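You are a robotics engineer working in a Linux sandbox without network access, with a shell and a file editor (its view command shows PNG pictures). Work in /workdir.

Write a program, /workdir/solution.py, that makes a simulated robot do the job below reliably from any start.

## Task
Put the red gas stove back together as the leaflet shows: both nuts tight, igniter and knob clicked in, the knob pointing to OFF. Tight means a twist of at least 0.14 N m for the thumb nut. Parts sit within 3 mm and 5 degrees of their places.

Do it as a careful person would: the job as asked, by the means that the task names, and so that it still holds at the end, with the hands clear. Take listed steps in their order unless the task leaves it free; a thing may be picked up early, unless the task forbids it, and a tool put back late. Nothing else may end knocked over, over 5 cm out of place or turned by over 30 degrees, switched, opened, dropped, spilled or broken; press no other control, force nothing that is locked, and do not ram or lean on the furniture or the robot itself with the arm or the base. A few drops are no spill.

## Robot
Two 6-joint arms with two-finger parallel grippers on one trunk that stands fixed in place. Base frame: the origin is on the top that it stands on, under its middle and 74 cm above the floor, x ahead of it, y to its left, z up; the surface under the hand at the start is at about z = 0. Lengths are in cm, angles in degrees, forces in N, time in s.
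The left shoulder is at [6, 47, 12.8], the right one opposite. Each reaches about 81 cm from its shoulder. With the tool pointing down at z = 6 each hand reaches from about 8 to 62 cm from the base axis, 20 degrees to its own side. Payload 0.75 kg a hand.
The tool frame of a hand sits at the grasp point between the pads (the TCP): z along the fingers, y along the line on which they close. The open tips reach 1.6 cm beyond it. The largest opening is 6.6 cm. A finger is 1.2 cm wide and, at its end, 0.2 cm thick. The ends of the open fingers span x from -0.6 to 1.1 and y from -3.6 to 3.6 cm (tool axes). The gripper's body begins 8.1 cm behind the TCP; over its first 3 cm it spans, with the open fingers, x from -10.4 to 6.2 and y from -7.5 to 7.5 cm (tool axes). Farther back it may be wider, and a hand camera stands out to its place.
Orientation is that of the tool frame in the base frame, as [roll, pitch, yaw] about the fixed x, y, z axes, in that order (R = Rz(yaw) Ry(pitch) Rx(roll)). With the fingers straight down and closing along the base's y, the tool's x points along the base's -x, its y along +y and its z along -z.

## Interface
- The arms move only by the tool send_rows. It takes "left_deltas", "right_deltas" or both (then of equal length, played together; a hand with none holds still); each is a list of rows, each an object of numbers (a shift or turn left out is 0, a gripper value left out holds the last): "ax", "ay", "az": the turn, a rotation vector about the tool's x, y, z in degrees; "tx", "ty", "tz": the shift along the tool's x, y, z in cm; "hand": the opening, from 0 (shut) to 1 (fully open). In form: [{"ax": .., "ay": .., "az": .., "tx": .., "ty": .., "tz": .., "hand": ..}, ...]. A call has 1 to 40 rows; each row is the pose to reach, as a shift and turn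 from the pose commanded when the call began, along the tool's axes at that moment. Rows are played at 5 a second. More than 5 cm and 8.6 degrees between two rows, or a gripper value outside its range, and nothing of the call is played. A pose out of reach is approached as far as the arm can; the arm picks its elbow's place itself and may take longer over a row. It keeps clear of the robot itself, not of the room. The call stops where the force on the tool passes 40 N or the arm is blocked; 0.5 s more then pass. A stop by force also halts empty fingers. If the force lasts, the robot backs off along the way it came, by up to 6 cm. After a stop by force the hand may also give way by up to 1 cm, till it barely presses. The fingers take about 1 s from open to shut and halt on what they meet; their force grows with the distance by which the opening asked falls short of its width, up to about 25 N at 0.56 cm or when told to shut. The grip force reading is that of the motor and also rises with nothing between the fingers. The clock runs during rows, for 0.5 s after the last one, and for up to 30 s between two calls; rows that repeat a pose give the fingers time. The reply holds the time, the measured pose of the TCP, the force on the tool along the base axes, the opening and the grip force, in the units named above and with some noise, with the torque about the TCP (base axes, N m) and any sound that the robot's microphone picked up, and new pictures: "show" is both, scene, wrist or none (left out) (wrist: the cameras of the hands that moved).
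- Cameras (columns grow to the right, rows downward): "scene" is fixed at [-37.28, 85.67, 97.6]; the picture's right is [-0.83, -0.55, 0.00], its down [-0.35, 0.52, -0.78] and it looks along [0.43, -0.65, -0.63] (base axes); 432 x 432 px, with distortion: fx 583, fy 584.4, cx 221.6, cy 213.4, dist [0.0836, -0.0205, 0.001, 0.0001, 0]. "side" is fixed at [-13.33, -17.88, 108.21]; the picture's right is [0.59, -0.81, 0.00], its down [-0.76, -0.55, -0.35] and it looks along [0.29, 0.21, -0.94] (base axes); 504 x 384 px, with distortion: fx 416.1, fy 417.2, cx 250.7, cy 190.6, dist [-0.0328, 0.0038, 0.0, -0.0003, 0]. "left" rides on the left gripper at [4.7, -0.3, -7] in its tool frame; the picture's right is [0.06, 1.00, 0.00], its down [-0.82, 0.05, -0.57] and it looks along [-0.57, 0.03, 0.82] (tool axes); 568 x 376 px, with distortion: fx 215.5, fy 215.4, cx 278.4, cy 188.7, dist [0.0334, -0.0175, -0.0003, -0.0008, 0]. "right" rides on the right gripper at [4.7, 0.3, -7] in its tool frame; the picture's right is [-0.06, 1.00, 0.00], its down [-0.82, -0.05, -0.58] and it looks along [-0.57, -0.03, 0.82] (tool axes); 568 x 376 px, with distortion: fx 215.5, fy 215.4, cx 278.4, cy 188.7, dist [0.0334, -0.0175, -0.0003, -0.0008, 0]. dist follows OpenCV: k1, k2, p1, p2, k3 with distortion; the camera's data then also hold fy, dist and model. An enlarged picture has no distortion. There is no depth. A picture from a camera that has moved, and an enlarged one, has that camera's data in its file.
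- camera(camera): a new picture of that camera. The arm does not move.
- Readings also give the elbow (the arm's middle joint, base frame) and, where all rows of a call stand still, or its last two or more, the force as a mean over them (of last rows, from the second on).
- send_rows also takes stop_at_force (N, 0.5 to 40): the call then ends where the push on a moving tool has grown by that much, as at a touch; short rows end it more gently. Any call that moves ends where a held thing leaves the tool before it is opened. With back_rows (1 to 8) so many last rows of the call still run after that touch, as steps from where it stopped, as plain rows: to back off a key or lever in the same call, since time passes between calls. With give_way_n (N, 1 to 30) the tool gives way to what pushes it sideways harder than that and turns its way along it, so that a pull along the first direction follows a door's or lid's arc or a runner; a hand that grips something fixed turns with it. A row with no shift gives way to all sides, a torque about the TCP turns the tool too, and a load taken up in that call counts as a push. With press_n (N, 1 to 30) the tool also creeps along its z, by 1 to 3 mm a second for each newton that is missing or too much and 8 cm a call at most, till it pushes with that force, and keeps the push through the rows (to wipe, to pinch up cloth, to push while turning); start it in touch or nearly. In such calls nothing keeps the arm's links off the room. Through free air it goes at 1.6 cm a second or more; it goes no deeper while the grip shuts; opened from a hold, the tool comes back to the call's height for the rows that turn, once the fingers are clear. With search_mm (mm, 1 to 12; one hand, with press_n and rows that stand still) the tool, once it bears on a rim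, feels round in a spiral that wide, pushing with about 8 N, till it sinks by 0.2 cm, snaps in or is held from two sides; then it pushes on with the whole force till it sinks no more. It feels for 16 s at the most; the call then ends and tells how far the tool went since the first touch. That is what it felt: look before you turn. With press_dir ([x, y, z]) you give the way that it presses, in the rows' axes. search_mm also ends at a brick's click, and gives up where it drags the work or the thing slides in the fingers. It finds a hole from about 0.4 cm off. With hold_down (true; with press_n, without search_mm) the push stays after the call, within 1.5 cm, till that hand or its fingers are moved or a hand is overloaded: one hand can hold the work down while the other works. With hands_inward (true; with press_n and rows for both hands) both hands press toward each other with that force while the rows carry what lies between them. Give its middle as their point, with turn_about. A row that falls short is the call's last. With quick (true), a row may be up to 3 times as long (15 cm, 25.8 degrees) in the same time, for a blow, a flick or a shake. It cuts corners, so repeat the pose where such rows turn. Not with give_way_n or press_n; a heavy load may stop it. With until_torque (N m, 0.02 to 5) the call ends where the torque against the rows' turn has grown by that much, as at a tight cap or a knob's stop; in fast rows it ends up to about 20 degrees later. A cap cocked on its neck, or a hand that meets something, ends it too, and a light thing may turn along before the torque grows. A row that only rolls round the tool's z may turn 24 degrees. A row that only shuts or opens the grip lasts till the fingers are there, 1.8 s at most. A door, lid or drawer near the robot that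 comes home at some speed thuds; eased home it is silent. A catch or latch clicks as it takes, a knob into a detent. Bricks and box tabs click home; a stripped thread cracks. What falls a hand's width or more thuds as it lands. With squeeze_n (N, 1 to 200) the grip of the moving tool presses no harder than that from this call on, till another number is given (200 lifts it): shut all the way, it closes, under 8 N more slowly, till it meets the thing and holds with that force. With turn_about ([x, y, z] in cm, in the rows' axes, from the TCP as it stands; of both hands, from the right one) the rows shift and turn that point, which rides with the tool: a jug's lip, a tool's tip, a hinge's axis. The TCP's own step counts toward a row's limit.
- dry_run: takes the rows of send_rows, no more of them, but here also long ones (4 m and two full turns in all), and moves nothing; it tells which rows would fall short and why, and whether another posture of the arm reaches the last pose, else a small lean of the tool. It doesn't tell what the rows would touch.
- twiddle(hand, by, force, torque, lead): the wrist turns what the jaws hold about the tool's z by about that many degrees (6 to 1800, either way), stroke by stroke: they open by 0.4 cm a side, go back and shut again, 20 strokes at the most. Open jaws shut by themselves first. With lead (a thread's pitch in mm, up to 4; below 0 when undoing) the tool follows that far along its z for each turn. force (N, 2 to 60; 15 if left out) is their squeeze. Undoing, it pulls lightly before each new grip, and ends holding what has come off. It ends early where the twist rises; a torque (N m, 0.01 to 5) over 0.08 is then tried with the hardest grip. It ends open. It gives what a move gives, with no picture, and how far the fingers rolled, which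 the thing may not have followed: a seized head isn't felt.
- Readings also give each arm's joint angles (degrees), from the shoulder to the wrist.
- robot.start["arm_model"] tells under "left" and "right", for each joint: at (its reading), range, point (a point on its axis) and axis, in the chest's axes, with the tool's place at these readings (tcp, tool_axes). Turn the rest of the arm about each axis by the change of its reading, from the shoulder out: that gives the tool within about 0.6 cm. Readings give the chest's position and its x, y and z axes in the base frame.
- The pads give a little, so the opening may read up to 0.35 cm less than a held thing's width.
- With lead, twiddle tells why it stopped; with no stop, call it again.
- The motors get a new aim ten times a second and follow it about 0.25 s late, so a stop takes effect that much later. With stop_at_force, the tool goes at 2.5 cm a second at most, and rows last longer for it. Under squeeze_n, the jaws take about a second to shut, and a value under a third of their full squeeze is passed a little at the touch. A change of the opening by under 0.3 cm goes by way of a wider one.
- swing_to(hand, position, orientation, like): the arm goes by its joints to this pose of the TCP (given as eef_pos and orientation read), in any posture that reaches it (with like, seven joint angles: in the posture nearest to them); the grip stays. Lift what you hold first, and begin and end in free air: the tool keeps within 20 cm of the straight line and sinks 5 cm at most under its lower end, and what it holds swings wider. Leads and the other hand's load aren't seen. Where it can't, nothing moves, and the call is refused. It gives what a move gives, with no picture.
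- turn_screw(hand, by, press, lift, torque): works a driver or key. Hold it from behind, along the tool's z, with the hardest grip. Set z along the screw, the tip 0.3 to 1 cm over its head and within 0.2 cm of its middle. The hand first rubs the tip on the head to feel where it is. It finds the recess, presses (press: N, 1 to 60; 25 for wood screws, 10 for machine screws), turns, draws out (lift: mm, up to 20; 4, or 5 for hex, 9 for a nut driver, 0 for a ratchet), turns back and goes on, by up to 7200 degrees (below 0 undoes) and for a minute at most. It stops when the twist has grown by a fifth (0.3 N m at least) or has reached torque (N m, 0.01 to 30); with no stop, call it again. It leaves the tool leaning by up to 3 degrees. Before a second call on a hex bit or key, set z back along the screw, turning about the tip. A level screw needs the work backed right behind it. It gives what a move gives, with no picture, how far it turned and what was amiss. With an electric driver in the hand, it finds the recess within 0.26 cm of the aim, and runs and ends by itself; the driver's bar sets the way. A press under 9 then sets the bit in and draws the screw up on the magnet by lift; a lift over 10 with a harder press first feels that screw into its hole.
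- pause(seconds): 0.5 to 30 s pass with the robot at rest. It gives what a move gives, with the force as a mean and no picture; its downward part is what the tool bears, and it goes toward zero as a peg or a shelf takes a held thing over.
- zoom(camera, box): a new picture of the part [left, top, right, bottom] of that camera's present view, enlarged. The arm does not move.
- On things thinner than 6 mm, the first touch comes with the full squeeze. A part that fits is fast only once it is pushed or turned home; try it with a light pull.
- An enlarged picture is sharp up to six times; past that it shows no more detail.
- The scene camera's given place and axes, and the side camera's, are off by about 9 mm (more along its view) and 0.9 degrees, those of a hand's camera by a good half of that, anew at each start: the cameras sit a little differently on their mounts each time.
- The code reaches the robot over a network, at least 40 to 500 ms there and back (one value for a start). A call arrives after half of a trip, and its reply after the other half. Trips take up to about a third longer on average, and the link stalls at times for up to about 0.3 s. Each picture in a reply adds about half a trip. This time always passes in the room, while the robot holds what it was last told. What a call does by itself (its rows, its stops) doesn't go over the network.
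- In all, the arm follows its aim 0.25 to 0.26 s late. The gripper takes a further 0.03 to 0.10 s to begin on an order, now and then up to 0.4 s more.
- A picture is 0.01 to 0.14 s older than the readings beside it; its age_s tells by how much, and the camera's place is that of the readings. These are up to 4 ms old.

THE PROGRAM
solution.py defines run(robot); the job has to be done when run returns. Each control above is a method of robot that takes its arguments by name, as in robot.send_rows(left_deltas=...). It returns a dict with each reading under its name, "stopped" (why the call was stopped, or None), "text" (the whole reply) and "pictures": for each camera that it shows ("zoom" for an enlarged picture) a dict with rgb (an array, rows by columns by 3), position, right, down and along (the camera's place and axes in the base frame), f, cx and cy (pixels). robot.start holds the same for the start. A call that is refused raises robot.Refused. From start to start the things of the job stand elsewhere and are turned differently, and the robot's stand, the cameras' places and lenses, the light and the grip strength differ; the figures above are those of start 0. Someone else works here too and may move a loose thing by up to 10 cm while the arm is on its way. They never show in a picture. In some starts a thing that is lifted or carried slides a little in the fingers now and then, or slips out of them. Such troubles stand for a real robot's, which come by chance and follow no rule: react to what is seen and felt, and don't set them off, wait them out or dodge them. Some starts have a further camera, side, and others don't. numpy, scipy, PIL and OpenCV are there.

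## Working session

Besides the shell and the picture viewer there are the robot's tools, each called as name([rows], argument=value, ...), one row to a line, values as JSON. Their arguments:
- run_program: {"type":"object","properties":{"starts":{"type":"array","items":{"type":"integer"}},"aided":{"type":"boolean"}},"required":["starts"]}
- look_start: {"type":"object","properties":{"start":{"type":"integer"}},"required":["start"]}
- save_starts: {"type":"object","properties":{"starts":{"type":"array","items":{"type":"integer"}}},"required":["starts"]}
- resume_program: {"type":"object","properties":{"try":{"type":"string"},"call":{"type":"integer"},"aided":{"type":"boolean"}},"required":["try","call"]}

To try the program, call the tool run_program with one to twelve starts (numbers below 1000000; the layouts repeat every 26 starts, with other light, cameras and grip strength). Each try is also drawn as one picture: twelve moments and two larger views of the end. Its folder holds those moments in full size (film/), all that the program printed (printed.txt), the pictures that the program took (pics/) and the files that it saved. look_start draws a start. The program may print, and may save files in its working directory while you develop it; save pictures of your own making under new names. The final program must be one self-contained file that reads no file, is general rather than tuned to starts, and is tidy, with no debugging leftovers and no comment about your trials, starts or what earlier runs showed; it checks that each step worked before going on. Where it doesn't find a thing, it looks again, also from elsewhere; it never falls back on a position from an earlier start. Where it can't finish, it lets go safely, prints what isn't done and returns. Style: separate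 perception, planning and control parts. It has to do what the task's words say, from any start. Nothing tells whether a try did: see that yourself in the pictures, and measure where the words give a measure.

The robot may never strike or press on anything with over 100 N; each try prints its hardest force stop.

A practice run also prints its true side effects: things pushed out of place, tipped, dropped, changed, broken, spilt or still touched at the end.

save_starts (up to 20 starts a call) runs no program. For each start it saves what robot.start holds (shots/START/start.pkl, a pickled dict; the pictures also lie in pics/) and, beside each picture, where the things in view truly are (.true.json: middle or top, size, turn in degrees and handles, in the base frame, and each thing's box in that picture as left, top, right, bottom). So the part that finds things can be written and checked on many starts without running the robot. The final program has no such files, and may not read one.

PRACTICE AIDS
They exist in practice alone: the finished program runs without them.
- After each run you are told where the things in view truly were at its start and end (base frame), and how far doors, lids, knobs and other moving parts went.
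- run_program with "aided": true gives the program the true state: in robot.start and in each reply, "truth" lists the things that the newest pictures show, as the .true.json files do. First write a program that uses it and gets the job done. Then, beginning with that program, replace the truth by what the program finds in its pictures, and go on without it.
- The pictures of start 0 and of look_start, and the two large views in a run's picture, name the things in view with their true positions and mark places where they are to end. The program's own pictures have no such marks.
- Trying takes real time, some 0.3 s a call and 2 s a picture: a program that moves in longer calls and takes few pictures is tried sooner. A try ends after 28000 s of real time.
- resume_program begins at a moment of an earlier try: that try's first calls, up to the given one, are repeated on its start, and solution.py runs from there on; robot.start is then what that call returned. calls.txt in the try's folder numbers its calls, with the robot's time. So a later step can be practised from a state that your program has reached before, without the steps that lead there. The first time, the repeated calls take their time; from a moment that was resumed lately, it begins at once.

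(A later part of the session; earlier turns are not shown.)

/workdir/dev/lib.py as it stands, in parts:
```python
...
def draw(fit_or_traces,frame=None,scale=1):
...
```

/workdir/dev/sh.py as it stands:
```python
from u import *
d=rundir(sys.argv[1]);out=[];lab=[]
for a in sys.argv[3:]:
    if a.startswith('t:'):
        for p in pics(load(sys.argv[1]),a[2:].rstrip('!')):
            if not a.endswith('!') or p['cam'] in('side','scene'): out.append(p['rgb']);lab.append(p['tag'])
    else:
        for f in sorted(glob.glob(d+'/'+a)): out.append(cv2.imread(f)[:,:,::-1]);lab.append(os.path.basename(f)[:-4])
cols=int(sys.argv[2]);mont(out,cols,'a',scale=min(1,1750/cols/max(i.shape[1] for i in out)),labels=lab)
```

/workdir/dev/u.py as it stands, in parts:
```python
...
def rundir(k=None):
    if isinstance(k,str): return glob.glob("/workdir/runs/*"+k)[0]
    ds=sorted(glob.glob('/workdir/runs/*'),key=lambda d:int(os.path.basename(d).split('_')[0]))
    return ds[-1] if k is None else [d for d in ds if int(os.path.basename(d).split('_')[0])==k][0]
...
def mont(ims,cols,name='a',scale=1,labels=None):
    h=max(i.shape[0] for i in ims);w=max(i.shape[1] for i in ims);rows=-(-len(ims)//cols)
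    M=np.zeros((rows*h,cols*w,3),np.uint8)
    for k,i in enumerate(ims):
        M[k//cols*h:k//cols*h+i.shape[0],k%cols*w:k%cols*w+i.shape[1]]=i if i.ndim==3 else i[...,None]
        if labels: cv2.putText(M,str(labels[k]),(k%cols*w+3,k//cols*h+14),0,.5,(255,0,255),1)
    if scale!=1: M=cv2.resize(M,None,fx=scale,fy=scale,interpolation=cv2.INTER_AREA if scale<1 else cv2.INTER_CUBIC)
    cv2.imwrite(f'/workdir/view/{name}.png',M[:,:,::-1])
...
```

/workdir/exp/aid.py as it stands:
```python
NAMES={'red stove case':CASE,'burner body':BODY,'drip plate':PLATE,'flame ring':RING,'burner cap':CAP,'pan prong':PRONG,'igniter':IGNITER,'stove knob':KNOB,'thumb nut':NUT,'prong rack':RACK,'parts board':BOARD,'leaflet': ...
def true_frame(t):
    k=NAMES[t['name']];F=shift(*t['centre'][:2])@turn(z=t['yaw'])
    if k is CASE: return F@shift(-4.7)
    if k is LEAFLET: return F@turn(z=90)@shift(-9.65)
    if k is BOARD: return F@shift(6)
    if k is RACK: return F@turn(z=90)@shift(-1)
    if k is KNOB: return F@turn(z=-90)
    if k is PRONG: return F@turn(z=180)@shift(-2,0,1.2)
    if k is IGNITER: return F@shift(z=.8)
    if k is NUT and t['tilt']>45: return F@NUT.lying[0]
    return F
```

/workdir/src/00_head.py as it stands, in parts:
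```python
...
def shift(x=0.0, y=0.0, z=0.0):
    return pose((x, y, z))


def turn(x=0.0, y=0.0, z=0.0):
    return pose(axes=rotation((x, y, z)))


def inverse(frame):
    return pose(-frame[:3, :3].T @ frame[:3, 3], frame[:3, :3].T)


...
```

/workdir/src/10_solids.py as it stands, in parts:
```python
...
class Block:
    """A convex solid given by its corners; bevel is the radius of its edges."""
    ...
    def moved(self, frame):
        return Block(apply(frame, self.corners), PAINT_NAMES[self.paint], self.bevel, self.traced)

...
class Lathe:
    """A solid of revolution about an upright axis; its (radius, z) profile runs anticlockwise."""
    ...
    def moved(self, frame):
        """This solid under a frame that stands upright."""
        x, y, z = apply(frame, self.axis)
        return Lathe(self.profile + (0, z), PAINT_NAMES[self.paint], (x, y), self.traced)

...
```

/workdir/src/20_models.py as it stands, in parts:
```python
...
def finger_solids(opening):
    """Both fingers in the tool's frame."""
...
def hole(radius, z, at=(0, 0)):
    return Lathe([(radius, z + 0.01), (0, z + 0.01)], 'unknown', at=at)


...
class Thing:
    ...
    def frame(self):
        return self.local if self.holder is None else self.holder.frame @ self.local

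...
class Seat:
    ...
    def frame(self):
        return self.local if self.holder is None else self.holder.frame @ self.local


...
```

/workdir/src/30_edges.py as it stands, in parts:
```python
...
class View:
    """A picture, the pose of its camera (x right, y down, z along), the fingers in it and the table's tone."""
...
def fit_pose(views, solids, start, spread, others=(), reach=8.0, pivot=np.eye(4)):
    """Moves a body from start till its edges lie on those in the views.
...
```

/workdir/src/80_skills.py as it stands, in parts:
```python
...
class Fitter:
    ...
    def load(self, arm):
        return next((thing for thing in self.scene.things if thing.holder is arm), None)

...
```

run_program(starts=[8,0,1], aided=true)

```text
start 8: the program ran to its end; ended at 75 s after 20 calls; force stops 0; side effects: none; picture: runs/013_start8/film.png
truly, at the start (base frame, cm): red stove case middle [33.0, 0.2, 4.3], turned -90.0 degrees; burner body middle [15.5, 29.5, 2.4], turned 28.0 degrees; drip plate middle [38.9, 30.2, 1.0], turned -6.0 degrees; flame ring middle [14.8, 3.3, 0.9], turned -76.0 degrees; burner cap middle [10.6, -10.0, 0.8], turned 152.0 degrees; pan prong middle [44.1, -19.5, 3.4], turned 177.0 degrees; pan prong middle [43.9, -23.5, 3.4], turned 177.0 degrees; pan prong middle [43.8, -27.5, 3.4], turned 177.0 degrees; pan prong middle [43.6, -31.5, 3.4], turned 177.0 degrees; igniter middle [30.8, -32.4, 3.6], turned -106.0 degrees; stove knob middle [13.9, -20.9, 1.4], turned -149.0 degrees; thumb nut middle [48.1, -6.2, 0.8], turned 138.0 degrees; thumb nut middle [19.9, -43.4, 0.8], turned -5.0 degrees; parts board middle [32.5, -26.7, 1.0], turned -106.0 degrees; prong rack middle [42.9, -25.5, 1.2], turned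 -93.0 degrees
truly, at the end (base frame, cm): red stove case middle [33.0, 0.2, 4.3], turned -90.0 degrees; burner body middle [15.5, 29.5, 2.4], turned 28.0 degrees; drip plate middle [38.9, 30.2, 1.0], turned -6.0 degrees; flame ring middle [14.8, 3.3, 0.9], turned -76.0 degrees; burner cap middle [10.6, -10.0, 0.8], turned 152.0 degrees; pan prong middle [44.1, -19.5, 3.4], turned 177.0 degrees; pan prong middle [43.9, -23.5, 3.4], turned 177.0 degrees; pan prong middle [43.8, -27.5, 3.4], turned 177.0 degrees; pan prong middle [43.6, -31.5, 3.4], turned 177.0 degrees; igniter middle [30.8, -32.4, 3.6], turned -106.0 degrees; stove knob middle [13.9, -20.9, 1.4], turned -149.0 degrees; thumb nut middle [48.1, -6.2, 0.8], turned 138.0 degrees; thumb nut middle [19.9, -43.4, 0.8], turned -5.0 degrees; parts board middle [32.5, -26.7, 1.0], turned -106.0 degrees; prong rack middle [42.9, -25.5, 1.2], turned -93.0 degrees; leaflet middle [62.9, 0.0, 13.3], turned -90.0 degrees
FAILED Trouble('the stove knob is nowhere to be seen')

start 0: the program ran to its end; ended at 653 s after 228 calls; force stops 0; side effects: gs tray is still touched; picture: runs/013_start0/film.png
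truly, at the start (base frame, cm): red stove case middle [22.0, -0.4, 4.3], turned 176.0 degrees; burner body middle [11.7, 21.5, 2.4], turned 101.0 degrees; drip plate middle [34.3, 23.7, 1.0], turned 83.0 degrees; flame ring middle [17.6, 37.9, 0.9], turned -160.0 degrees; burner cap middle [37.5, -43.3, 0.8], turned 95.0 degrees; pan prong middle [36.4, -24.3, 3.4], turned -180.0 degrees; pan prong middle [36.4, -28.3, 3.4], turned -180.0 degrees; pan prong middle [36.4, -32.3, 3.4], turned -180.0 degrees; pan prong middle [36.4, -36.3, 3.4], turned -180.0 degrees; igniter middle [25.3, -30.9, 3.6], turned -91.0 degrees; stove knob middle [18.5, -21.3, 1.4], turned 19.0 degrees; thumb nut middle [22.4, -38.0, 0.8], turned 147.0 degrees; thumb nut middle [5.2, -19.1, 0.8], turned -2.0 degrees; prong rack middle [35.4, -30.3, 1.2], turned -90.0 degrees; parts board middle [25.4, -24.9, 1.0], turned -91.0 degrees; leaflet middle [57.6, 0.4, 13.3], turned -90.0 degrees
truly, at the end (base frame, cm): red stove case middle [21.3, -0.2, 4.3], turned 178.0 degrees; burner body middle [26.0, -0.4, 5.0], turned 178.0 degrees; drip plate middle [25.8, -0.5, 9.9], turned 88.0 degrees; flame ring middle [17.6, 37.9, 0.9], turned -160.0 degrees; burner cap middle [37.5, -43.3, 0.8], turned 95.0 degrees; pan prong middle [36.4, -24.3, 3.4], turned -180.0 degrees; pan prong middle [36.4, -28.3, 3.4], turned -180.0 degrees; pan prong middle [36.4, -32.3, 3.4], turned -180.0 degrees; pan prong middle [36.4, -36.3, 3.4], turned -180.0 degrees; igniter middle [22.0, -0.3, 5.7], turned -62.0 degrees; stove knob middle [18.5, -21.3, 1.4], turned 19.0 degrees; thumb nut middle [26.2, 5.4, 4.2], turned 67.0 degrees; thumb nut middle [25.7, -6.2, 4.2], turned -46.0 degrees; parts board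 middle [25.6, -24.9, 1.0], turned -90.0 degrees; prong rack middle [35.4, -30.3, 1.2], turned -90.0 degrees; leaflet middle [57.6, 0.4, 13.3], turned -90.0 degrees
igniter -0.35 True; body 0.01 True; FAILED Trouble('the stove is not where it was')

start 1: the program ran to its end; ended at 451 s after 132 calls; force stops 0; side effects: gs tray is still touched; picture: runs/013_start1/film.png
truly, at the start (base frame, cm): red stove case middle [28.8, -10.8, 4.3], turned 85.0 degrees; burner body middle [9.3, 9.2, 2.4], turned -3.0 degrees; drip plate middle [36.4, 22.9, 1.0], turned 106.0 degrees; flame ring middle [10.4, 25.4, 0.9], turned 143.0 degrees; burner cap middle [23.3, -46.8, 0.8], turned -157.0 degrees; pan prong middle [43.2, -32.2, 3.4], turned 174.0 degrees; pan prong middle [42.8, -36.2, 3.4], turned 174.0 degrees; pan prong middle [42.3, -40.1, 3.4], turned 174.0 degrees; pan prong middle [41.9, -44.1, 3.4], turned 174.0 degrees; igniter middle [32.0, -48.1, 3.6], turned -92.0 degrees; stove knob middle [19.4, -56.5, 1.4], turned -155.0 degrees; thumb nut middle [49.4, -21.2, 0.8], turned 175.0 degrees; thumb nut middle [51.8, -36.9, 0.8], turned -47.0 degrees; parts board middle [32.3, -42.1, 1.0], turned -92.0 degrees; prong rack middle [41.6, -38.0, 1.2], turned -96.0 degrees; leaflet middle [62.9, -10.0, 13.3], turned -90.0 degrees
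truly, at the end (base frame, cm): red stove case middle [28.0, -11.1, 4.3], turned 82.0 degrees; burner body middle [27.4, -15.8, 5.0], turned 82.0 degrees; drip plate middle [27.4, -15.5, 11.2], turned 84.0 degrees; flame ring middle [10.4, 25.4, 0.9], turned 143.0 degrees; burner cap middle [23.3, -46.8, 0.8], turned -157.0 degrees; pan prong middle [43.2, -32.2, 3.4], turned 174.0 degrees; pan prong middle [42.8, -36.2, 3.4], turned 174.0 degrees; pan prong middle [42.3, -40.1, 3.4], turned 174.0 degrees; pan prong middle [41.9, -44.1, 3.4], turned 174.0 degrees; igniter middle [27.9, -11.8, 5.7], turned -38.0 degrees; stove knob middle [19.4, -56.5, 1.4], turned -155.0 degrees; thumb nut middle [21.6, -14.9, 4.2], turned 18.0 degrees; thumb nut middle [33.0, -16.6, 4.2], turned -140.0 degrees; parts board middle [32.3, -42.1, 1.0], turned -92.0 degrees; prong rack middle [41.6, -38.0, 1.2], turned -96.0 degrees; leaflet middle [62.9, -10.0, 13.3], turned -90.0 degrees
igniter 0.08 True; body 0.05 True; FAILED Trouble('the stove is not where it was')
```

```bash
cd /workdir && cut -c1-330 runs/013_start0/dev.txt; grep -v fit runs/013_start8/dev.txt | head -30 | cut -c1-200
```

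```text
  10    25   rivals stove 8 0.08(27,-0,168) 0.05(26,0,-121) 0.03(20,-1,-1) 0.02(18,-4,86)
  10    25   rivals leaflet 8 0.30(48,0,-0) 0.22(47,11,-7) 0.19(45,-6,1) 0.13(45,-18,2)
  12    41   spot 0.85 [0.09 0.03 -0.09|-0.0 -2.0 13.7]
  13    45   spot 0.88 [-0.03 0.09 -0.06|0.1 -2.4 0.0]
  14    51   spot 0.79 [-0.11 -0.01 -0.01|-0.0 -1.5 -0.1]
  15    55   spot 0.74 [-0.33 -0.12 -0.34|0.5 -3.8 0.2]
  15    55   calibrate left off [ 0.   0.   0.1  1.7 -0.9  4.7] [27.41 -0.44 -0.00|0.0 0.0 177.1]
  17    66   spot 0.87 [-0.17 2.44 -0.53|2.9 -2.2 8.1]
  18    70   spot 0.82 [-0.17 0.04 -0.45|3.1 -1.9 0.0]
  19    76   spot 0.85 [0.08 -0.16 -0.48|2.0 -2.5 -0.1]
  20    80   spot 0.68 [-0.35 -0.12 -1.28|2.7 -2.2 -0.3]
  20    80   calibrate right off [ 0.  -0.3  0.1 -1.1 -2.8 -0.1] [27.91 -0.96 -0.01|0.0 -0.0 176.1]
  20    80   rivals leaflet 16 0.73(49,0,0) 0.73(50,-10,0) 0.59(50,-18,0) 0.46(49,9,0)
  20    80   rivals plate 16 0.69(35,24,83) 0.26(35,24,41) 0.04(37,35,83) 0.04(48,26,21)
  20    80   rivals rack 16 0.45(36,-30,0) 0.29(38,-30,-180) 0.02(24,-24,-1) 0.01(26,-26,179)
  20    80   rivals board 16 0.62(26,-31,-91) 0.41(27,-19,89) 0.28(27,-16,89) 0.24(26,-34,-91)
  20    80   rivals body 16 0.67(13,21,101) 0.23(61,20,78) 0.20(13,22,27) 0.04(61,22,30)
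  20    80   rivals ring 16 0.43(19,38,-0) 0.01(22,39,-0) 0.01(18,34,0) 0.00(23,36,-0)
  20    80   rivals cap 16 0.68(39,-43,0) 0.68(39,-43,0) 0.68(39,-43,0) 0.01(19,-21,-0)
  20    80   rivals knob 16 0.42(20,-21,-72) 0.26(20,-21,108) 0.23(20,-21,-115) 0.19(20,-21,65)
  20    80   rivals nut 16 0.56(24,-38,0) 0.42(6,-19,0) 0.37(24,-39,93) 0.37(23,-38,172)
  20    80   rivals nut 16 0.42(6,-19,0) 0.32(7,-19,-0) 0.31(6,-19,150) 0.25(7,-18,64)
  20    80 stove [-0.97 -0.10 -0.01|0.0 -0.0 0.6] leaflet 0.5/0 plate 0.3/0 rack 0.1/0 board 0.2/0 body 0.2/1 ring 0.4/-0 cap 0.2/0 knob 0.2/2 nut 0.2/-0 nut 0.1/-0
  20    80 take igniter right lean 0 cost 0.3 to stove
  21   112   fit 1 board 0.89/209 [-0.00 0.10 0.01|-0.0 -0.0 0.1] z 0.01
  21   112   fit 2 igniter 0.67/67 [0.01 0.01 0.00|0.0 -0.0 -0.0] z 0.81
  24   119   settle [0.01 -0.06 0.11]
  25   119   fit 3 igniter 0.79/203 [-0.00 0.04 0.03|0.0 -0.2 -0.0] z 0.83
  27   125   take True width 1.09
  27   125 put igniter right
  28   130   fit 4 stove 0.76/487 [-0.06 0.01 0.07|-0.0 0.1 -0.0] z 0.07
  29   130   held 5 igniter True 0.67/154 [0.01 0.01 -0.03|0.3 -0.3 -0.0]
  30   134   fit 6 stove 0.76/435 [0.02 -0.03 0.04|-0.0 0.0 0.0] z 0.11
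  31   134   held 7 igniter True 0.56/174 [0.01 0.00 -0.01|-0.0 0.0 -0.0]
  32   138   settle [-0.08 -0.14 -0.07]
  35   144   land [-0.02 -0.00 -0.19]
  38   149   sink [-0.02 0.01 0.05][-1.0, -2.4, 0.6]
  39   151   press 5 z 3.02 
  40   153   press 10 z 3.02 
  41   155   press 14 z 3.00 
  42   157   press 20 z 2.63 
  42   157   put height -0.35 ['heard: snap']
  44   162   fit 8 stove 0.74/599 [0.02 0.01 -0.05|-0.0 0.0 -0.1] z 0.06
  44   162   fit 9 igniter 0.92/65 [0.08 0.17 0.14|-0.1 -0.0 0.0] z 2.71
  44   162   release True [-0.03 -0.13 -0.21|-0.0 0.0 -105.1] ['heard: snap']
  44   162 take body left lean 0 cost 0.3 to stove
  46   177   fit 10 body 0.93/211 [0.00 0.04 -0.01|-0.1 -0.0 0.1] z -0.01
  52   189   settle [-0.05 0.04 -0.02]
  53   189   fit 11 body 0.89/344 [-0.02 0.06 0.04|0.1 0.1 -0.1] z 0.03
  55   194   take True width 5.55
  55   194 put body left
  56   200   fit 12 stove 0.78/533 [-0.01 -0.02 0.01|0.3 -0.1 0.2] z 0.07
  57   200   held 13 body True 0.79/349 [-0.03 0.01 -0.04|-0.1 -0.0 0.1]
  58   203   fit 14 stove 0.73/540 [-0.03 -0.00 0.02|0.4 0.0 -0.1] z 0.09
  59   203   held 15 body True 0.79/349 [-0.00 0.00 0.00|-0.0 -0.0 -0.1]
  59   203   settle [0.01 -0.03 -0.08]
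  64   216   land [-0.00 0.07 -0.18]
  65   218   sink [0.07 0.10 0.01][-0.4, 1.0, -1.6]
  65   218   put height 0.01 []
  67   223   fit 16 stove 0.78/836 [0.02 0.00 -0.05|0.6 -0.2 0.1] z 0.04
  67   223   fit 17 body 0.75/208 [-0.04 -0.04 0.00|-0.3 0.1 0.6] z 2.64
  67   223   release True [-0.02 -0.07 0.01|-0.0 -0.0 0.8] []
  67   223 take nut right lean 0 cost 0.4 to stove
  69   231   fit 18 nut 0.95/63 [-0.12 0.01 0.05|-0.0 0.0 -0.0] z 0.05
  75   243   settle [0.22 0.07 0.16]
  76   243   fit 19 nut 0.46/270 [0.02 0.04 0.01|-0.0 0.1 -0.0] z 0.06
  78   247   settle [0.05 -0.04 0.02]
  79   247   fit 20 nut 0.46/272 [0.01 0.00 -0.03|-0.1 -0.0 -0.0] z 0.04
  81   252   take True width 2.05
  81   252 put nut right
  82   259   fit 21 stove 0.66/545 [-0.04 -0.05 0.11|0.2 -0.1 0.1] z 0.14
  83   259   held 22 nut True 0.40/240 [0.15 0.02 -0.20|0.0 0.2 0.0]
  84   267   fit 23 stove 0.54/470 [-0.00 0.01 -0.10|0.7 -0.4 -0.6] z 0.05
  85   267   held 24 nut True 0.44/274 [0.10 0.00 -0.08|0.4 2.8 -0.0]
  90   281   settle [0.13 -0.21 -0.12]
  96   292   land [-0.07 0.10 0.53]
  98   296   sink [-0.07 0.13 0.51][3.1, 5.6, 4.2]
  99   298   press 5 z 3.85 
 101   301   fit 25 stove 0.55/461 [-0.15 0.05 0.14|0.1 -0.3 0.4] z 0.18
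 102   301   held 26 nut True 0.48/274 [0.01 0.00 0.02|0.5 2.0 -0.0]
 106   314   settle [-0.08 0.05 -0.08]
 110   322   land [-0.01 0.09 0.47]
 112   326   sink [-0.01 0.10 0.46][-7.0, -17.2, -6.8]
 113   328   press 5 z 3.89 
 115   331   fit 27 stove 0.53/466 [-0.09 0.13 -0.14|0.7 -0.4 0.3] z 0.05
 116   331   held 28 nut True 0.51/274 [-0.01 -0.01 0.07|0.8 1.8 -0.1]
 120   344   settle [-0.07 0.03 -0.14]
 126   356   land [-0.00 0.01 0.50]
 128   360   sink [0.01 0.03 0.47][4.6, 7.8, 9.2]
 129   362   press 5 z 3.83 
 131   365   fit 29 stove 0.53/477 [-0.02 -0.11 0.34|0.1 -1.0 -0.1] z 0.39
 132   365   held 30 nut True 0.51/275 [0.03 -0.00 0.01|0.3 2.0 -0.0]
 135   376   settle [0.05 0.06 -0.07]
 136   379   land [0.14 0.03 0.26]
 138   383   sink [0.14 0.05 0.26][3.1, 5.6, 1.0]
 139   385   press 5 z 3.89 
 141   388   fit 31 stove 0.53/480 [-0.12 0.14 -0.24|0.1 -0.2 0.5] z 0.15
 142   388   held 32 nut True 0.54/266 [-0.01 0.00 0.08|-0.1 1.0 0.0]
 143   396   settle [-0.09 0.08 -0.01]
 149   407   land [0.05 0.08 0.49]
 151   411   sink [0.03 0.10 0.46][3.1, 6.1, 4.1]
 152   413   press 5 z 3.85 
 154   416   fit 33 stove 0.55/507 [0.02 0.18 0.01|0.1 -0.3 0.4] z 0.16
 155   416   held 34 nut True 0.51/270 [-0.00 0.00 0.04|-0.3 0.6 0.1]
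 157   426   settle [0.03 -0.00 -0.04]
 160   432   land [-0.01 0.08 0.46]
 162   436   sink [-0.01 0.07 0.44][3.4, 6.3, 2.9]
 163   438   press 5 z 3.84 
 164   440   put height 0.44 ['heard: snap']
 165   447 twiddle 90 dt 7.2 [ 0.  -0.2  0.7 -0.1 -0.8 89.8] z 3.92 w 3.26 None fingers rolled: 90.0 | strokes: 2
 167   457 twiddle 90 dt 9.3 [-0.1 -0.3 -0.1 -0.   0.4 90. ] z 4.34 w 3.31 None fingers rolled: 90.0 | strokes: 2
 169   474 twiddle 360 dt 17.2 [-0.1 -0.3  0.4  0.1 -1.2 29.9] z 4.49 w 0.0 the grip shut on nothing fingers rolled: 0.0 | strokes: 1 | stopped: the grip shut on nothing
 171   475 stock [-0.09 -0.34 -0.31|1.3 1.7 -150.2]
 173   480   fit 35 stove 0.70/667 [-0.38 0.01 -0.08|0.1 -0.1 0.8] z 0.08
 173   480   fit 36 nut 0.95/57 [0.01 -0.12 0.06|0.0 -0.0 0.0] z 3.00
 173   480   release True [-0.02 0.12 0.06|0.0 0.0 0.0] ['heard: snap']
 173   480 take nut right lean 0 cost 0.4 to stove
 174   494   fit 37 nut 0.87/63 [-0.02 0.00 -0.02|-0.0 -0.0 -0.0] z -0.02
 180   506   settle [-0.03 -0.01 -0.05]
 181   506   fit 38 nut 0.35/277 [-0.03 -0.10 0.23|0.0 0.1 -0.0] z 0.21
 185   513   settle [0.03 0.01 0.10]
 186   513   fit 39 nut 0.39/275 [-0.01 -0.01 0.00|0.0 0.1 -0.0] z 0.21
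 188   518   take True width 2.07
 188   518 put nut right
 189   523   fit 40 stove 0.65/714 [-0.01 0.11 -0.04|0.3 -0.0 0.2] z 0.04
 190   523   held 41 nut True 0.52/233 [0.01 0.03 -0.06|0.3 1.0 0.0]
 191   532   fit 42 stove 0.64/530 [0.01 -0.04 0.05|0.1 -0.1 -0.1] z 0.09
 192   532   held 43 nut True 0.48/268 [0.03 0.01 -0.06|-0.1 1.8 0.0]
 192   532   settle [0.02 0.19 0.02]
 194   543   land [0.06 0.14 0.56]
 196   547   sink [-0.08 0.41 0.33][-1.0, -2.8, 2.0]
 197   549   press 5 z 3.64 
 199   552   fit 44 stove 0.65/587 [0.01 0.01 0.03|0.1 -0.1 0.0] z 0.12
 200   552   held 45 nut True 0.50/265 [-0.19 -0.03 0.17|-2.8 14.0 0.4]
 201   562   settle [-0.14 0.03 0.19]
 203   566   land [0.02 0.04 0.28]
 205   570   sink [0.01 0.05 0.28][-0.1, -5.0, 4.1]
 206   572   press 5 z 3.57 
 208   575   fit 46 stove 0.59/659 [-0.01 -0.14 -0.01|-0.1 -0.2 -0.5] z 0.11
 209   575   held 47 nut True 0.47/277 [0.02 -0.00 -0.00|-1.5 1.2 0.5]
 210   584   settle [0.02 -0.04 0.18]
 212   588   land [0.00 0.03 0.27]
 214   592   sink [-0.04 0.07 0.17][-2.4, -6.1, 2.3]
 215   594   press 5 z 3.51 
 215   594   put height 0.17 ['heard: snap']
 216   616 twiddle 90 dt 22.1 [ -0.3  -0.6  -1.3  -0.3   2.1 104.2] z 4.64 w 0.02 the grip shut on nothing fingers rolled: 61.0 | strokes: 2 | stopped: the grip shut on nothing
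 218   618 stock [-0.17 -0.20 -1.08|-0.2 0.3 103.8]
 220   623   fit 48 stove 0.68/710 [0.08 -0.02 -0.05|-0.2 0.1 -0.6] z 0.06
 220   623   fit 49 nut 0.88/58 [0.13 0.12 0.12|-0.0 0.0 -0.0] z 3.05
 220   623   release True [-0.12 -0.12 0.12|0.0 0.0 -0.0] ['heard: snap']
 220   623 take plate left lean 0 cost 0.6 to stove
 222   637   fit 50 plate 0.75/330 [-0.05 -0.06 0.05|-0.0 -0.1 -0.0] z 0.05
 224   643   settle [0.03 -0.04 0.03]
 225   643   fit 51 plate 0.66/303 [-0.01 -0.02 -0.14|-0.5 0.7 0.1] z -0.08
 227   648   take True width 0.24
 227   648 put plate left
 228   652   fit 52 stove 0.15/60 [-0.77 0.63 -0.01|0.0 -0.0 -0.2] z 0.05
 228   652 Traceback (most recent call last):
  File "solution.py", line 1861, in run
    plate=S.one(PLATE);fit_in(plate,Seat(stove,shift(z=LEDGE-.1),.7))
                       ~~~~~~^^^^^^^^^^^^^^^^^^^^^^^^^^^^^^^^^^^^^^^^
  File "solution.py", line 1846, in fit_in
    a,h=F.bring(t,seat,spare);ok=F.release(a,t,seat);print(short(t),'%.2f'%h,ok,end='; ');return a
        ~~~~~~~^^^^^^^^^^^^^^
  File "solution.py", line 1724, in bring
    height = self.put(move.arm, thing, move.seat)
  File "solution.py", line 1798, in new
    r=old(s,*a,**k)
  File "solution.py", line 1677, in put
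    self.sight_seat(arm, thing, seat)
    ~~~~~~~~~~~~~~~^^^^^^^^^^^^^^^^^^
  File "solution.py", line 1704, in sight_seat
    raise Trouble('the stove is not where it was')
<run_path>.Trouble: the stove is not where it was

  10    23   rivals stove 8 0.15(32,2,-89) 0.11(32,2,4) 0.07(33,2,-109) 0.03(35,-0,172)
  10    23   rivals leaflet 8 0.36(52,-3,-1) 0.29(55,7,-7) 0.27(55,-12,7) 0.19(53,18,-2)
  12    38   spot 0.85 [-2.23 0.24 -0.13|-1.5 -0.6 -2.5]
  13    42   spot 0.86 [0.11 0.05 -0.10|-1.4 -1.3 0.1]
  14    48   spot 0.85 [-0.19 0.08 -0.08|-0.6 -0.5 0.1]
  15    51   spot 0.75 [-0.12 0.29 0.01|-0.6 -0.2 0.6]
  15    51   calibrate left off [-0.  -0.2  0.3  1.4  0.2 -1.6] [33.17 5.17 -0.01|-0.0 0.0 -89.7]
  17    62   spot 0.86 [-3.17 0.96 -0.24|-0.2 0.3 -2.9]
  18    65   spot 0.84 [-0.10 0.11 -0.17|0.2 0.6 -0.0]
  19    71   spot 0.89 [0.03 -0.25 -0.19|-0.8 1.0 -0.1]
  20    74   spot 0.77 [0.40 0.41 0.10|-1.1 0.2 -0.4]
  20    74   calibrate right off [-0.  -0.4  0.2 -0.8  0.8 -1. ] [33.03 4.75 0.04|-0.0 0.0 -91.0]
  20    74   rivals leaflet 16 0.41(54,0,-2) 0.40(54,-18,-0) 0.38(54,-11,-1) 0.36(54,12,-0)
  20    74   rivals plate 16 0.67(39,30,84) 0.23(39,30,40) 0.09(52,29,-6) 0.04(42,43,72)
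  20    74   rivals rack 16 0.36(43,-25,-2) 0.17(44,-26,177) 0.01(30,-25,-16) 0.01(32,-26,162)
  20    74   rivals board 16 0.31(31,-32,-106) 0.30(34,-21,73) 0.10(30,-36,-107) 0.06(33,-33,-93)
  20    74   rivals body 16 0.59(16,30,27) 0.16(14,33,33) 0.07(16,30,177) 0.05(18,26,25)
  20    74   rivals ring 16 0.51(15,3,0) 0.01(22,-41,-0) 0.01(23,-44,-0) 0.01(18,-44,0)
  20    74   rivals cap 16 0.42(10,-10,0) 0.14(11,-10,-0) 0.12(12,-9,0) 0.05(13,-21,0)
  20    74   rivals knob 16 0.22(14,-21,122) 0.21(14,-21,-43) 0.20(14,-21,-84) 0.14(14,-21,178)
  20    74 Traceback (most recent call last):
  File "solution.py", line 1843, in run
    R.tag='keep';F.survey();F.take_bearings();F.find_parts();check_truth(F,R);R.tag=''
                                              ~~~~~~~~~~~~^^
  File "solution.py", line 1586, in find_parts
    self.hunt(thing)
    ~~~~~~~~~^^^^^^^
  File "solution.py", line 1589, in hunt
    raise Trouble(f'the {thing.kind.name} is nowhere to be seen')
<run_path>.Trouble: the stove knob is nowhere to be seen
```

```bash
cd /workdir/dev; python3 sh.py 013_start0 3 'fit_01[9]*' 'fit_02[2-4]*' 'fit_03[345]*' 'fit_04[5]*' 'fit_052*' t:keep_tw; grep -E "twiddle|land|sink|release|put|held" ../runs/013_start1/dev.txt | cut -c1-200 | tail -32
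```

```text
  52   183   land [-0.03 -0.03 -0.25]
  55   187   sink [0.10 0.10 0.05][-1.1, -1.4, 3.2]
  55   187   put height 0.05 ['heard: snap']
  57   191   release True [0.08 -0.09 0.05|-0.0 -0.0 -0.0] ['heard: snap']
  62   204 put nut right
  64   208   held 21 nut True 0.38/237 [-0.18 0.01 0.17|-0.7 0.7 0.0]
  66   213   held 23 nut True 0.41/262 [-0.04 0.00 0.03|-0.3 1.6 0.0]
  70   225   land [0.12 0.06 0.21]
  72   228   sink [0.15 0.08 0.17][3.2, 2.3, 7.9]
  73   230   put height 0.18 ['heard: snap']
  74   237 twiddle 90 dt 6.9 [ 0.1  0.   0.2 -0.1 -0.1 89.9] z 3.26 w 3.23 None fingers rolled: 90.0 | strokes: 2
  76   270 twiddle 90 dt 33.9 [-0.2 -0.1 -2.   1.1  2.2 63.8] z 4.26 w 0.02 the grip shut on nothing fingers rolled: 50.0 | strokes: 1 | stopped: the grip shut on nothing
  80   276   release True [-0.18 0.04 0.11|0.0 -0.0 0.0] ['heard: snap']
  88   299 put nut right
  90   305   held 29 nut True 0.42/249 [-0.05 0.03 0.02|-0.1 2.0 0.0]
  92   314   held 31 nut True 0.44/275 [0.04 0.00 -0.05|-1.2 0.2 0.0]
  96   327   land [0.10 0.15 0.50]
  98   330   sink [0.46 0.55 0.34][0.1, 0.9, 5.8]
 102   334   held 33 nut True 0.51/272 [-0.10 -0.01 0.15|-0.2 12.8 0.0]
 105   346   land [0.02 0.09 0.37]
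 107   350   sink [0.19 0.22 0.25][-2.0, -5.9, 4.2]
 111   354   held 35 nut True 0.41/281 [0.13 -0.03 0.09|-0.1 0.8 0.0]
 114   366   land [-0.02 0.07 0.12]
 116   369   sink [0.01 0.13 0.11][-0.1, -3.0, 2.8]
 116   369   put height 0.11 ['heard: snap']
 117   378 twiddle 90 dt 8.8 [-0.3 -0.1  0.5  0.2 -0.3 89.5] z 3.30 w 3.17 None fingers rolled: 90.0 | strokes: 2
 119   413 twiddle 360 dt 35.3 [ 1.2 -3.9 -1.8  1.6  6.2 32. ] z 6.21 w 6.55 the force on the tool changed by as much as was asked; the commanded pose is now the measured one stopped: the force on the
 122   417   release True [-0.06 -0.09 0.06|0.0 -0.0 0.0] ['heard: snap']
 131   444 put plate left
    a,h=F.bring(t,seat,spare);ok=F.release(a,t,seat);print(short(t),'%.2f'%h,ok,end='; ');return a
    height = self.put(move.arm, thing, move.seat)
  File "solution.py", line 1677, in put
```

View /workdir/view/a.png

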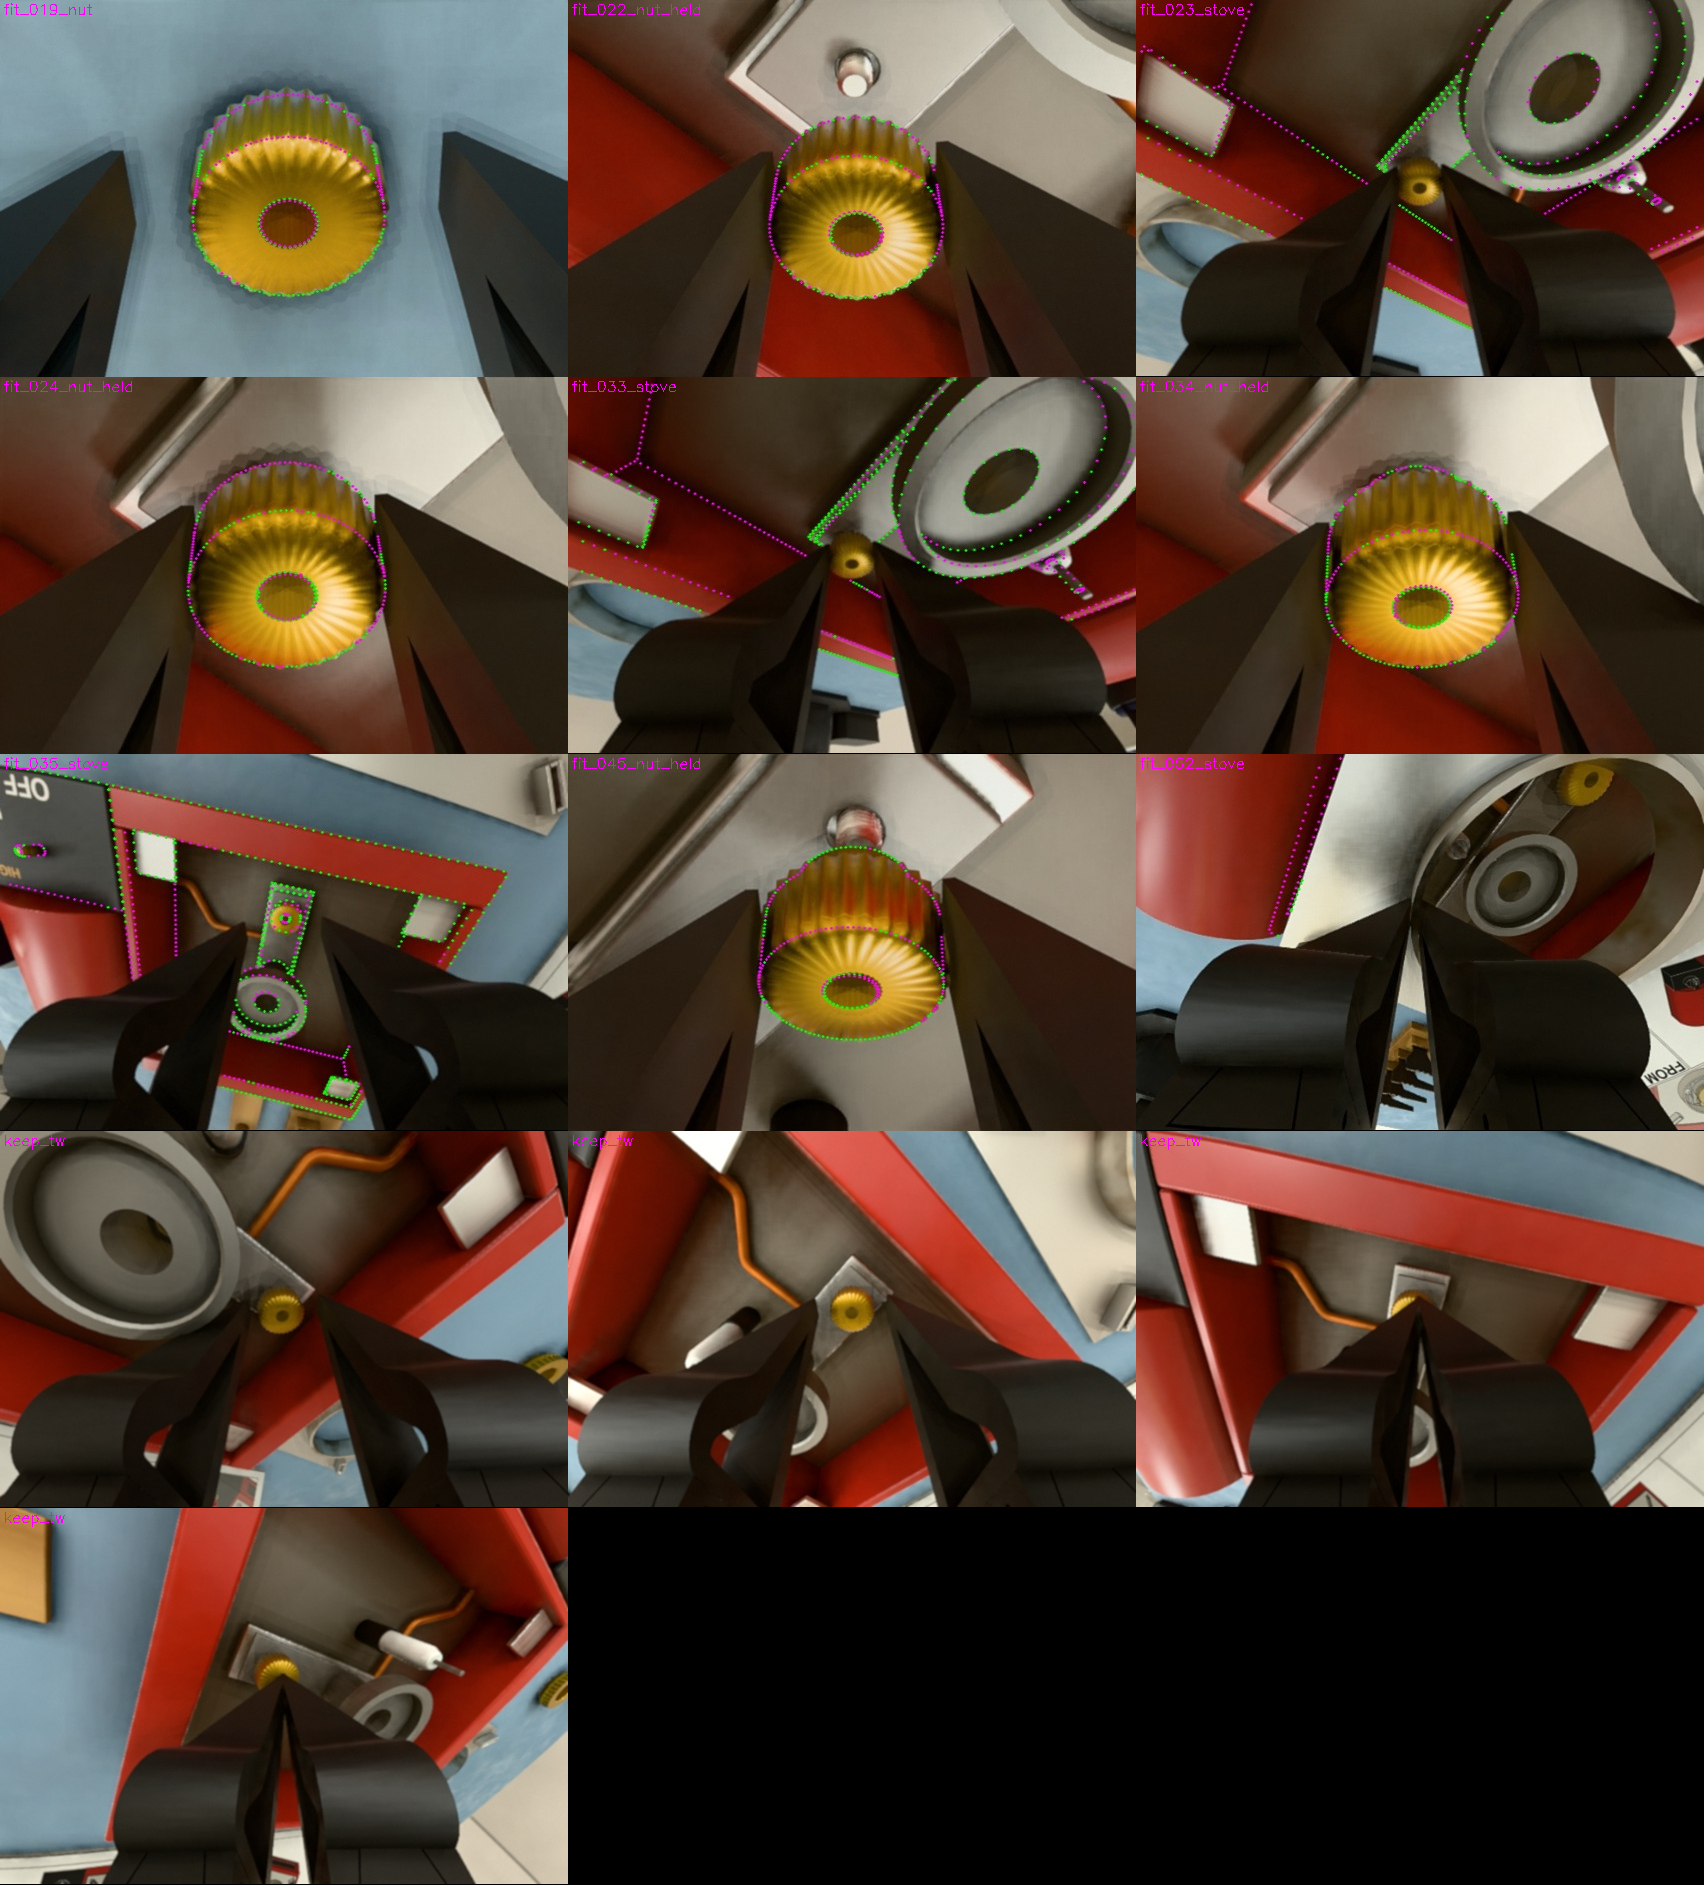

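```bash
cd /workdir/dev; cat >> lib.py <<'E'
KINDS={k.name:k for k in NAMES.values()}
def fits_of(run): return pickle.load(open(rundir(run)+'/fits.pkl','rb'))
def view_of(e,scale=1,blur=0):
    rgb=e['rgb'];f=e['focal'];c=e['centre']
    if blur: rgb=cv2.GaussianBlur(rgb,(0,0),blur)
    if scale!=1: rgb=cv2.resize(rgb,None,fx=1/scale,fy=1/scale,interpolation=cv2.INTER_AREA);f=f/scale;c=(c+.5)/scale-.5
    F=e['frame'];return View(dict(rgb=rgb,f=f[0],fy=f[1],cx=c[0],cy=c[1],dist=e['lens'],position=F[:3,3],right=F[:3,0],down=F[:3,1],along=F[:3,2]),F,[(finger_solids(o),T) for o,T in e['fingers']])
def parts_of(e):
    me=[t for t in e['things'] if t[2]][0];S=KINDS[me[0]].solids+[s.moved(inverse(me[1])@t[1]) for t in e['things'] if t[3] for s in KINDS[t[0]].solids]
    return S,[(KINDS[t[0]].solids,t[1]) for t in e['things'] if not t[2] and not t[3]]
E
cat > n1.py <<'E'
from lib import *
for run in('013_start0','013_start1'):
  last=None
  for e in fits_of(run):
    if not e['name'].startswith('nut'): continue
    S,O=parts_of(e);z=e['focal'][0]/215;tool=e['fingers'][0][1];txt=''
    if e['name']=='nut' and e['start'][2,3]>1: continue
    if e['name']=='nut': st=shift(z=-e['fit'][2,3])@e['fit'];st=fit_pose([view_of(e)],S,st,(.3,.3,.001,.01,.01,.01),O,10).frame;H=inverse(tool)@st;k=0
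    else:
        k+=1;st=tool@H
        if k>2: continue
    for sc in([1] if z<1.1 else[1,z/3,z/2,z/1.4,z]):
        f=fit_pose([view_of(e,sc)],S,st,(.3,.3,.3,.3,.3,.01),O,max(12/sc,4),pivot=shift(z=1.2));d=(inverse(tool)@f.frame)[:3,3]-(inverse(tool)@st)[:3,3];txt+='  %.2f(%5.2f %5.2f)'%(f.support,d[0],d[2])
    print(e['n'],'%-8s %.1f'%(e['name'],z),txt)
E
OMP_NUM_THREADS=1 python3 n1.py; python3 - <<'E'
from lib import *
E=[e for e in fits_of('013_start1') if e['name']=='nut' and e['focal'][0]>300][:1]+[e for e in fits_of('013_start0') if e['n']==45]
mont([e['rgb'][40:340,130:440] for e in E],2,scale=2.5)
E
```

```text
18 nut      1.0   0.95( 0.05 -0.09)
19 nut      4.2   0.46( 0.04 -0.06)  0.58( 0.05 -0.07)  0.63( 0.02 -0.02)  0.78(-0.04  0.05)  0.89(-0.07  0.09)
20 nut      4.2   0.46( 0.03 -0.05)  0.55( 0.01 -0.02)  0.65( 0.01 -0.01)  0.76(-0.07  0.08)  0.88(-0.13  0.16)
22 nut_held 3.7   0.49( 0.26 -0.35)  0.56( 0.25 -0.33)  0.70( 0.23 -0.31)  0.71( 0.20 -0.26)  0.80(-0.12  0.15)
24 nut_held 4.2   0.40( 0.05 -0.02)  0.52(-0.06  0.11)  0.62(-0.08  0.14)  0.71(-0.08  0.15)  0.80( 0.01  0.04)
37 nut      1.0   0.87(-0.01  0.02)
38 nut      4.2   0.36( 0.16 -0.21)  0.52( 0.13 -0.17)  0.64( 0.04 -0.06)  0.81( 0.07 -0.09)  0.89(-0.15  0.16)
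39 nut      4.3   0.39( 0.16 -0.21)  0.60( 0.12 -0.15)  0.71( 0.13 -0.17)  0.76( 0.16 -0.19)  0.90(-0.20  0.23)
41 nut_held 3.7   0.50( 0.24 -0.26)  0.63( 0.23 -0.26)  0.72( 0.22 -0.24)  0.74( 0.21 -0.22)  0.80( 0.18 -0.19)
43 nut_held 4.2   0.42( 0.27 -0.29)  0.51(-0.08  0.13)  0.64(-0.06  0.11)  0.73(-0.09  0.15)  0.84(-0.11  0.18)
18 nut      1.0   0.97( 0.11 -0.21)
19 nut      4.1   0.42( 0.22 -0.28)  0.52( 0.12 -0.17)  0.65( 0.10 -0.15)  0.70(-0.12  0.12)  0.89(-0.09  0.10)
21 nut_held 3.7   0.43(-0.11  0.13)  0.49(-0.11  0.13)  0.62(-0.11  0.13)  0.72(-0.11  0.13)  0.83(-0.11  0.12)
23 nut_held 4.1   0.38(-0.04  0.06)  0.49(-0.09  0.11)  0.55(-0.07  0.08)  0.67(-0.05  0.06)  0.78(-0.08  0.09)
26 nut      1.0   0.83( 0.04 -0.08)
27 nut      4.1   0.42( 0.20 -0.27)  0.54( 0.22 -0.28)  0.68( 0.18 -0.24)  0.71( 0.18 -0.24)  0.88(-0.15  0.17)
29 nut_held 3.7   0.40( 0.03  0.00)  0.43(-0.02  0.04)  0.58(-0.04  0.07)  0.66(-0.11  0.16)  0.82(-0.13  0.19)
31 nut_held 4.1   0.36( 0.13 -0.12)  0.47( 0.02  0.00)  0.56(-0.05  0.09)  0.68(-0.09  0.13)  0.76(-0.07  0.11)
```

View /workdir/view/a.png

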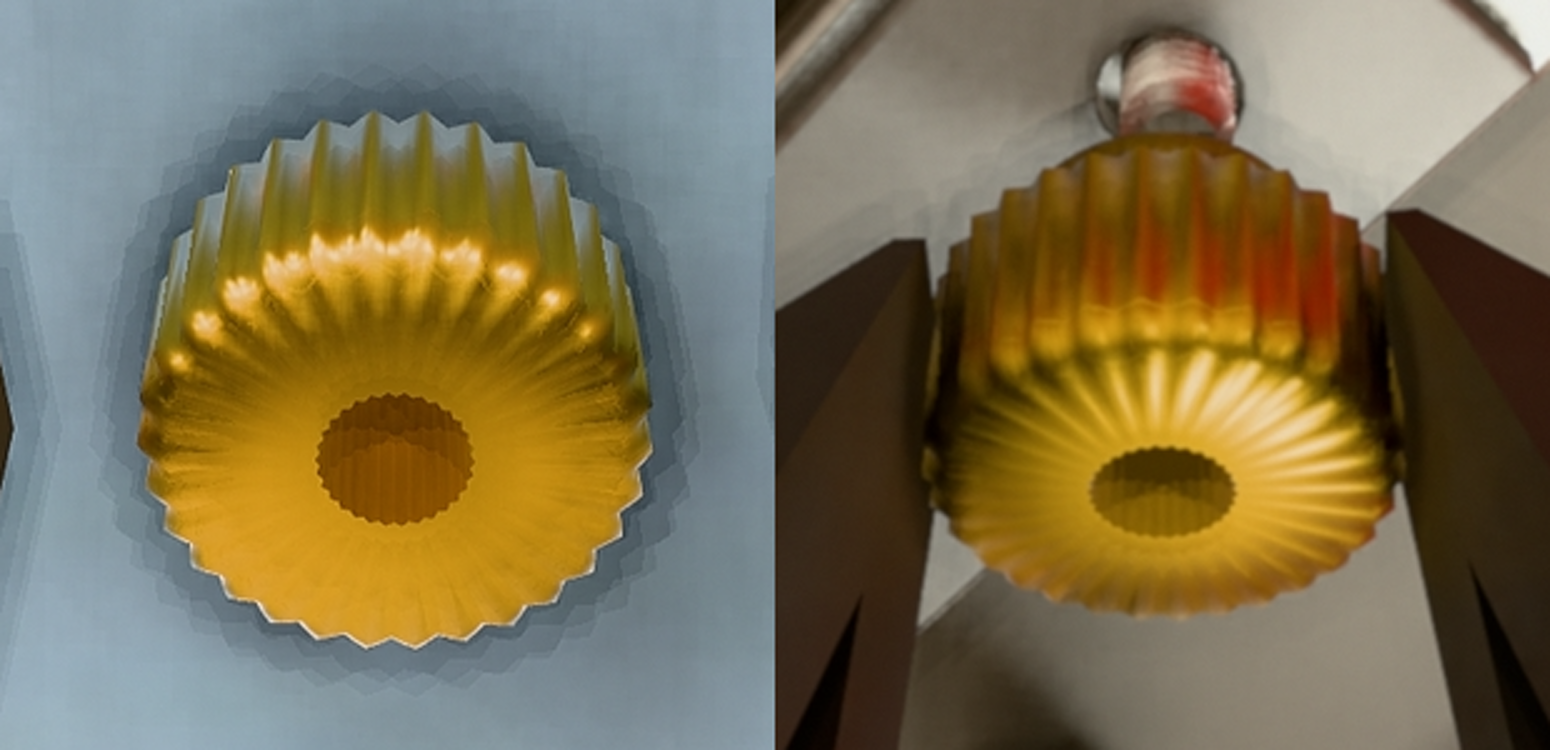

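```bash
cd /workdir/dev; cat > n2.py <<'E'
from lib import *
def star(D,N):
    out=[];h=180/N
    for k in range(N//2):
        pts=[(r*np.cos(np.radians(a+e+2*h*k)),r*np.sin(np.radians(a+e+2*h*k)),z) for e in(0,180) for r,a in((D['rv'],-h),(D['rt'],0),(D['rv'],h)) for z in(D['z0'],1.6)]
        out.append(Block(pts,'brass'))
    return out+[Lathe([(0,0),(D['rh'],0),(D['rh'],D['z0']),(0,D['z0'])],'brass'),hole(D['ri'],1.6)]
D=dict(rv=1.0,rt=1.1,z0=.6,rh=.85,ri=.32)
E=[e for run in('013_start0','013_start1') for e in fits_of(run) if e['name'].startswith('nut') and e['focal'][0]>300]
if __name__=='__main__':
  for N in(26,28,30,32):
    S=star(D,N);r=[]
    for e in [x for x in E if x['name']=='nut'][:6]:
        v=view_of(e);O=parts_of(e)[1]
        fs=[fit_pose([v],S,e['fit']@turn(z=a),(.2,.2,.2,.3,.3,3),O,6,pivot=shift(z=1.2)) for a in np.arange(3)*120/N];f=max(fs,key=lambda f:f.support);r.append((f.support,f.frame[2,3]))
    print(N,np.round(r,2).tolist())
    if N==30: mont(draw(f,scale=2),1)
E
OMP_NUM_THREADS=1 python3 n2.py
```

```text
26 [[0.25, -0.06], [0.22, -0.07], [0.26, -0.05], [0.29, -0.05], [0.32, 0.03], [0.28, 0.01]]
28 [[0.26, -0.2], [0.26, -0.19], [0.24, -0.04], [0.24, -0.16], [0.25, -0.0], [0.26, -0.13]]
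30 [[0.27, -0.08], [0.25, -0.08], [0.26, -0.03], [0.25, -0.06], [0.29, -0.03], [0.28, -0.04]]
32 [[0.23, -0.04], [0.21, -0.04], [0.22, -0.03], [0.24, -0.07], [0.27, 0.0], [0.25, -0.05]]
```

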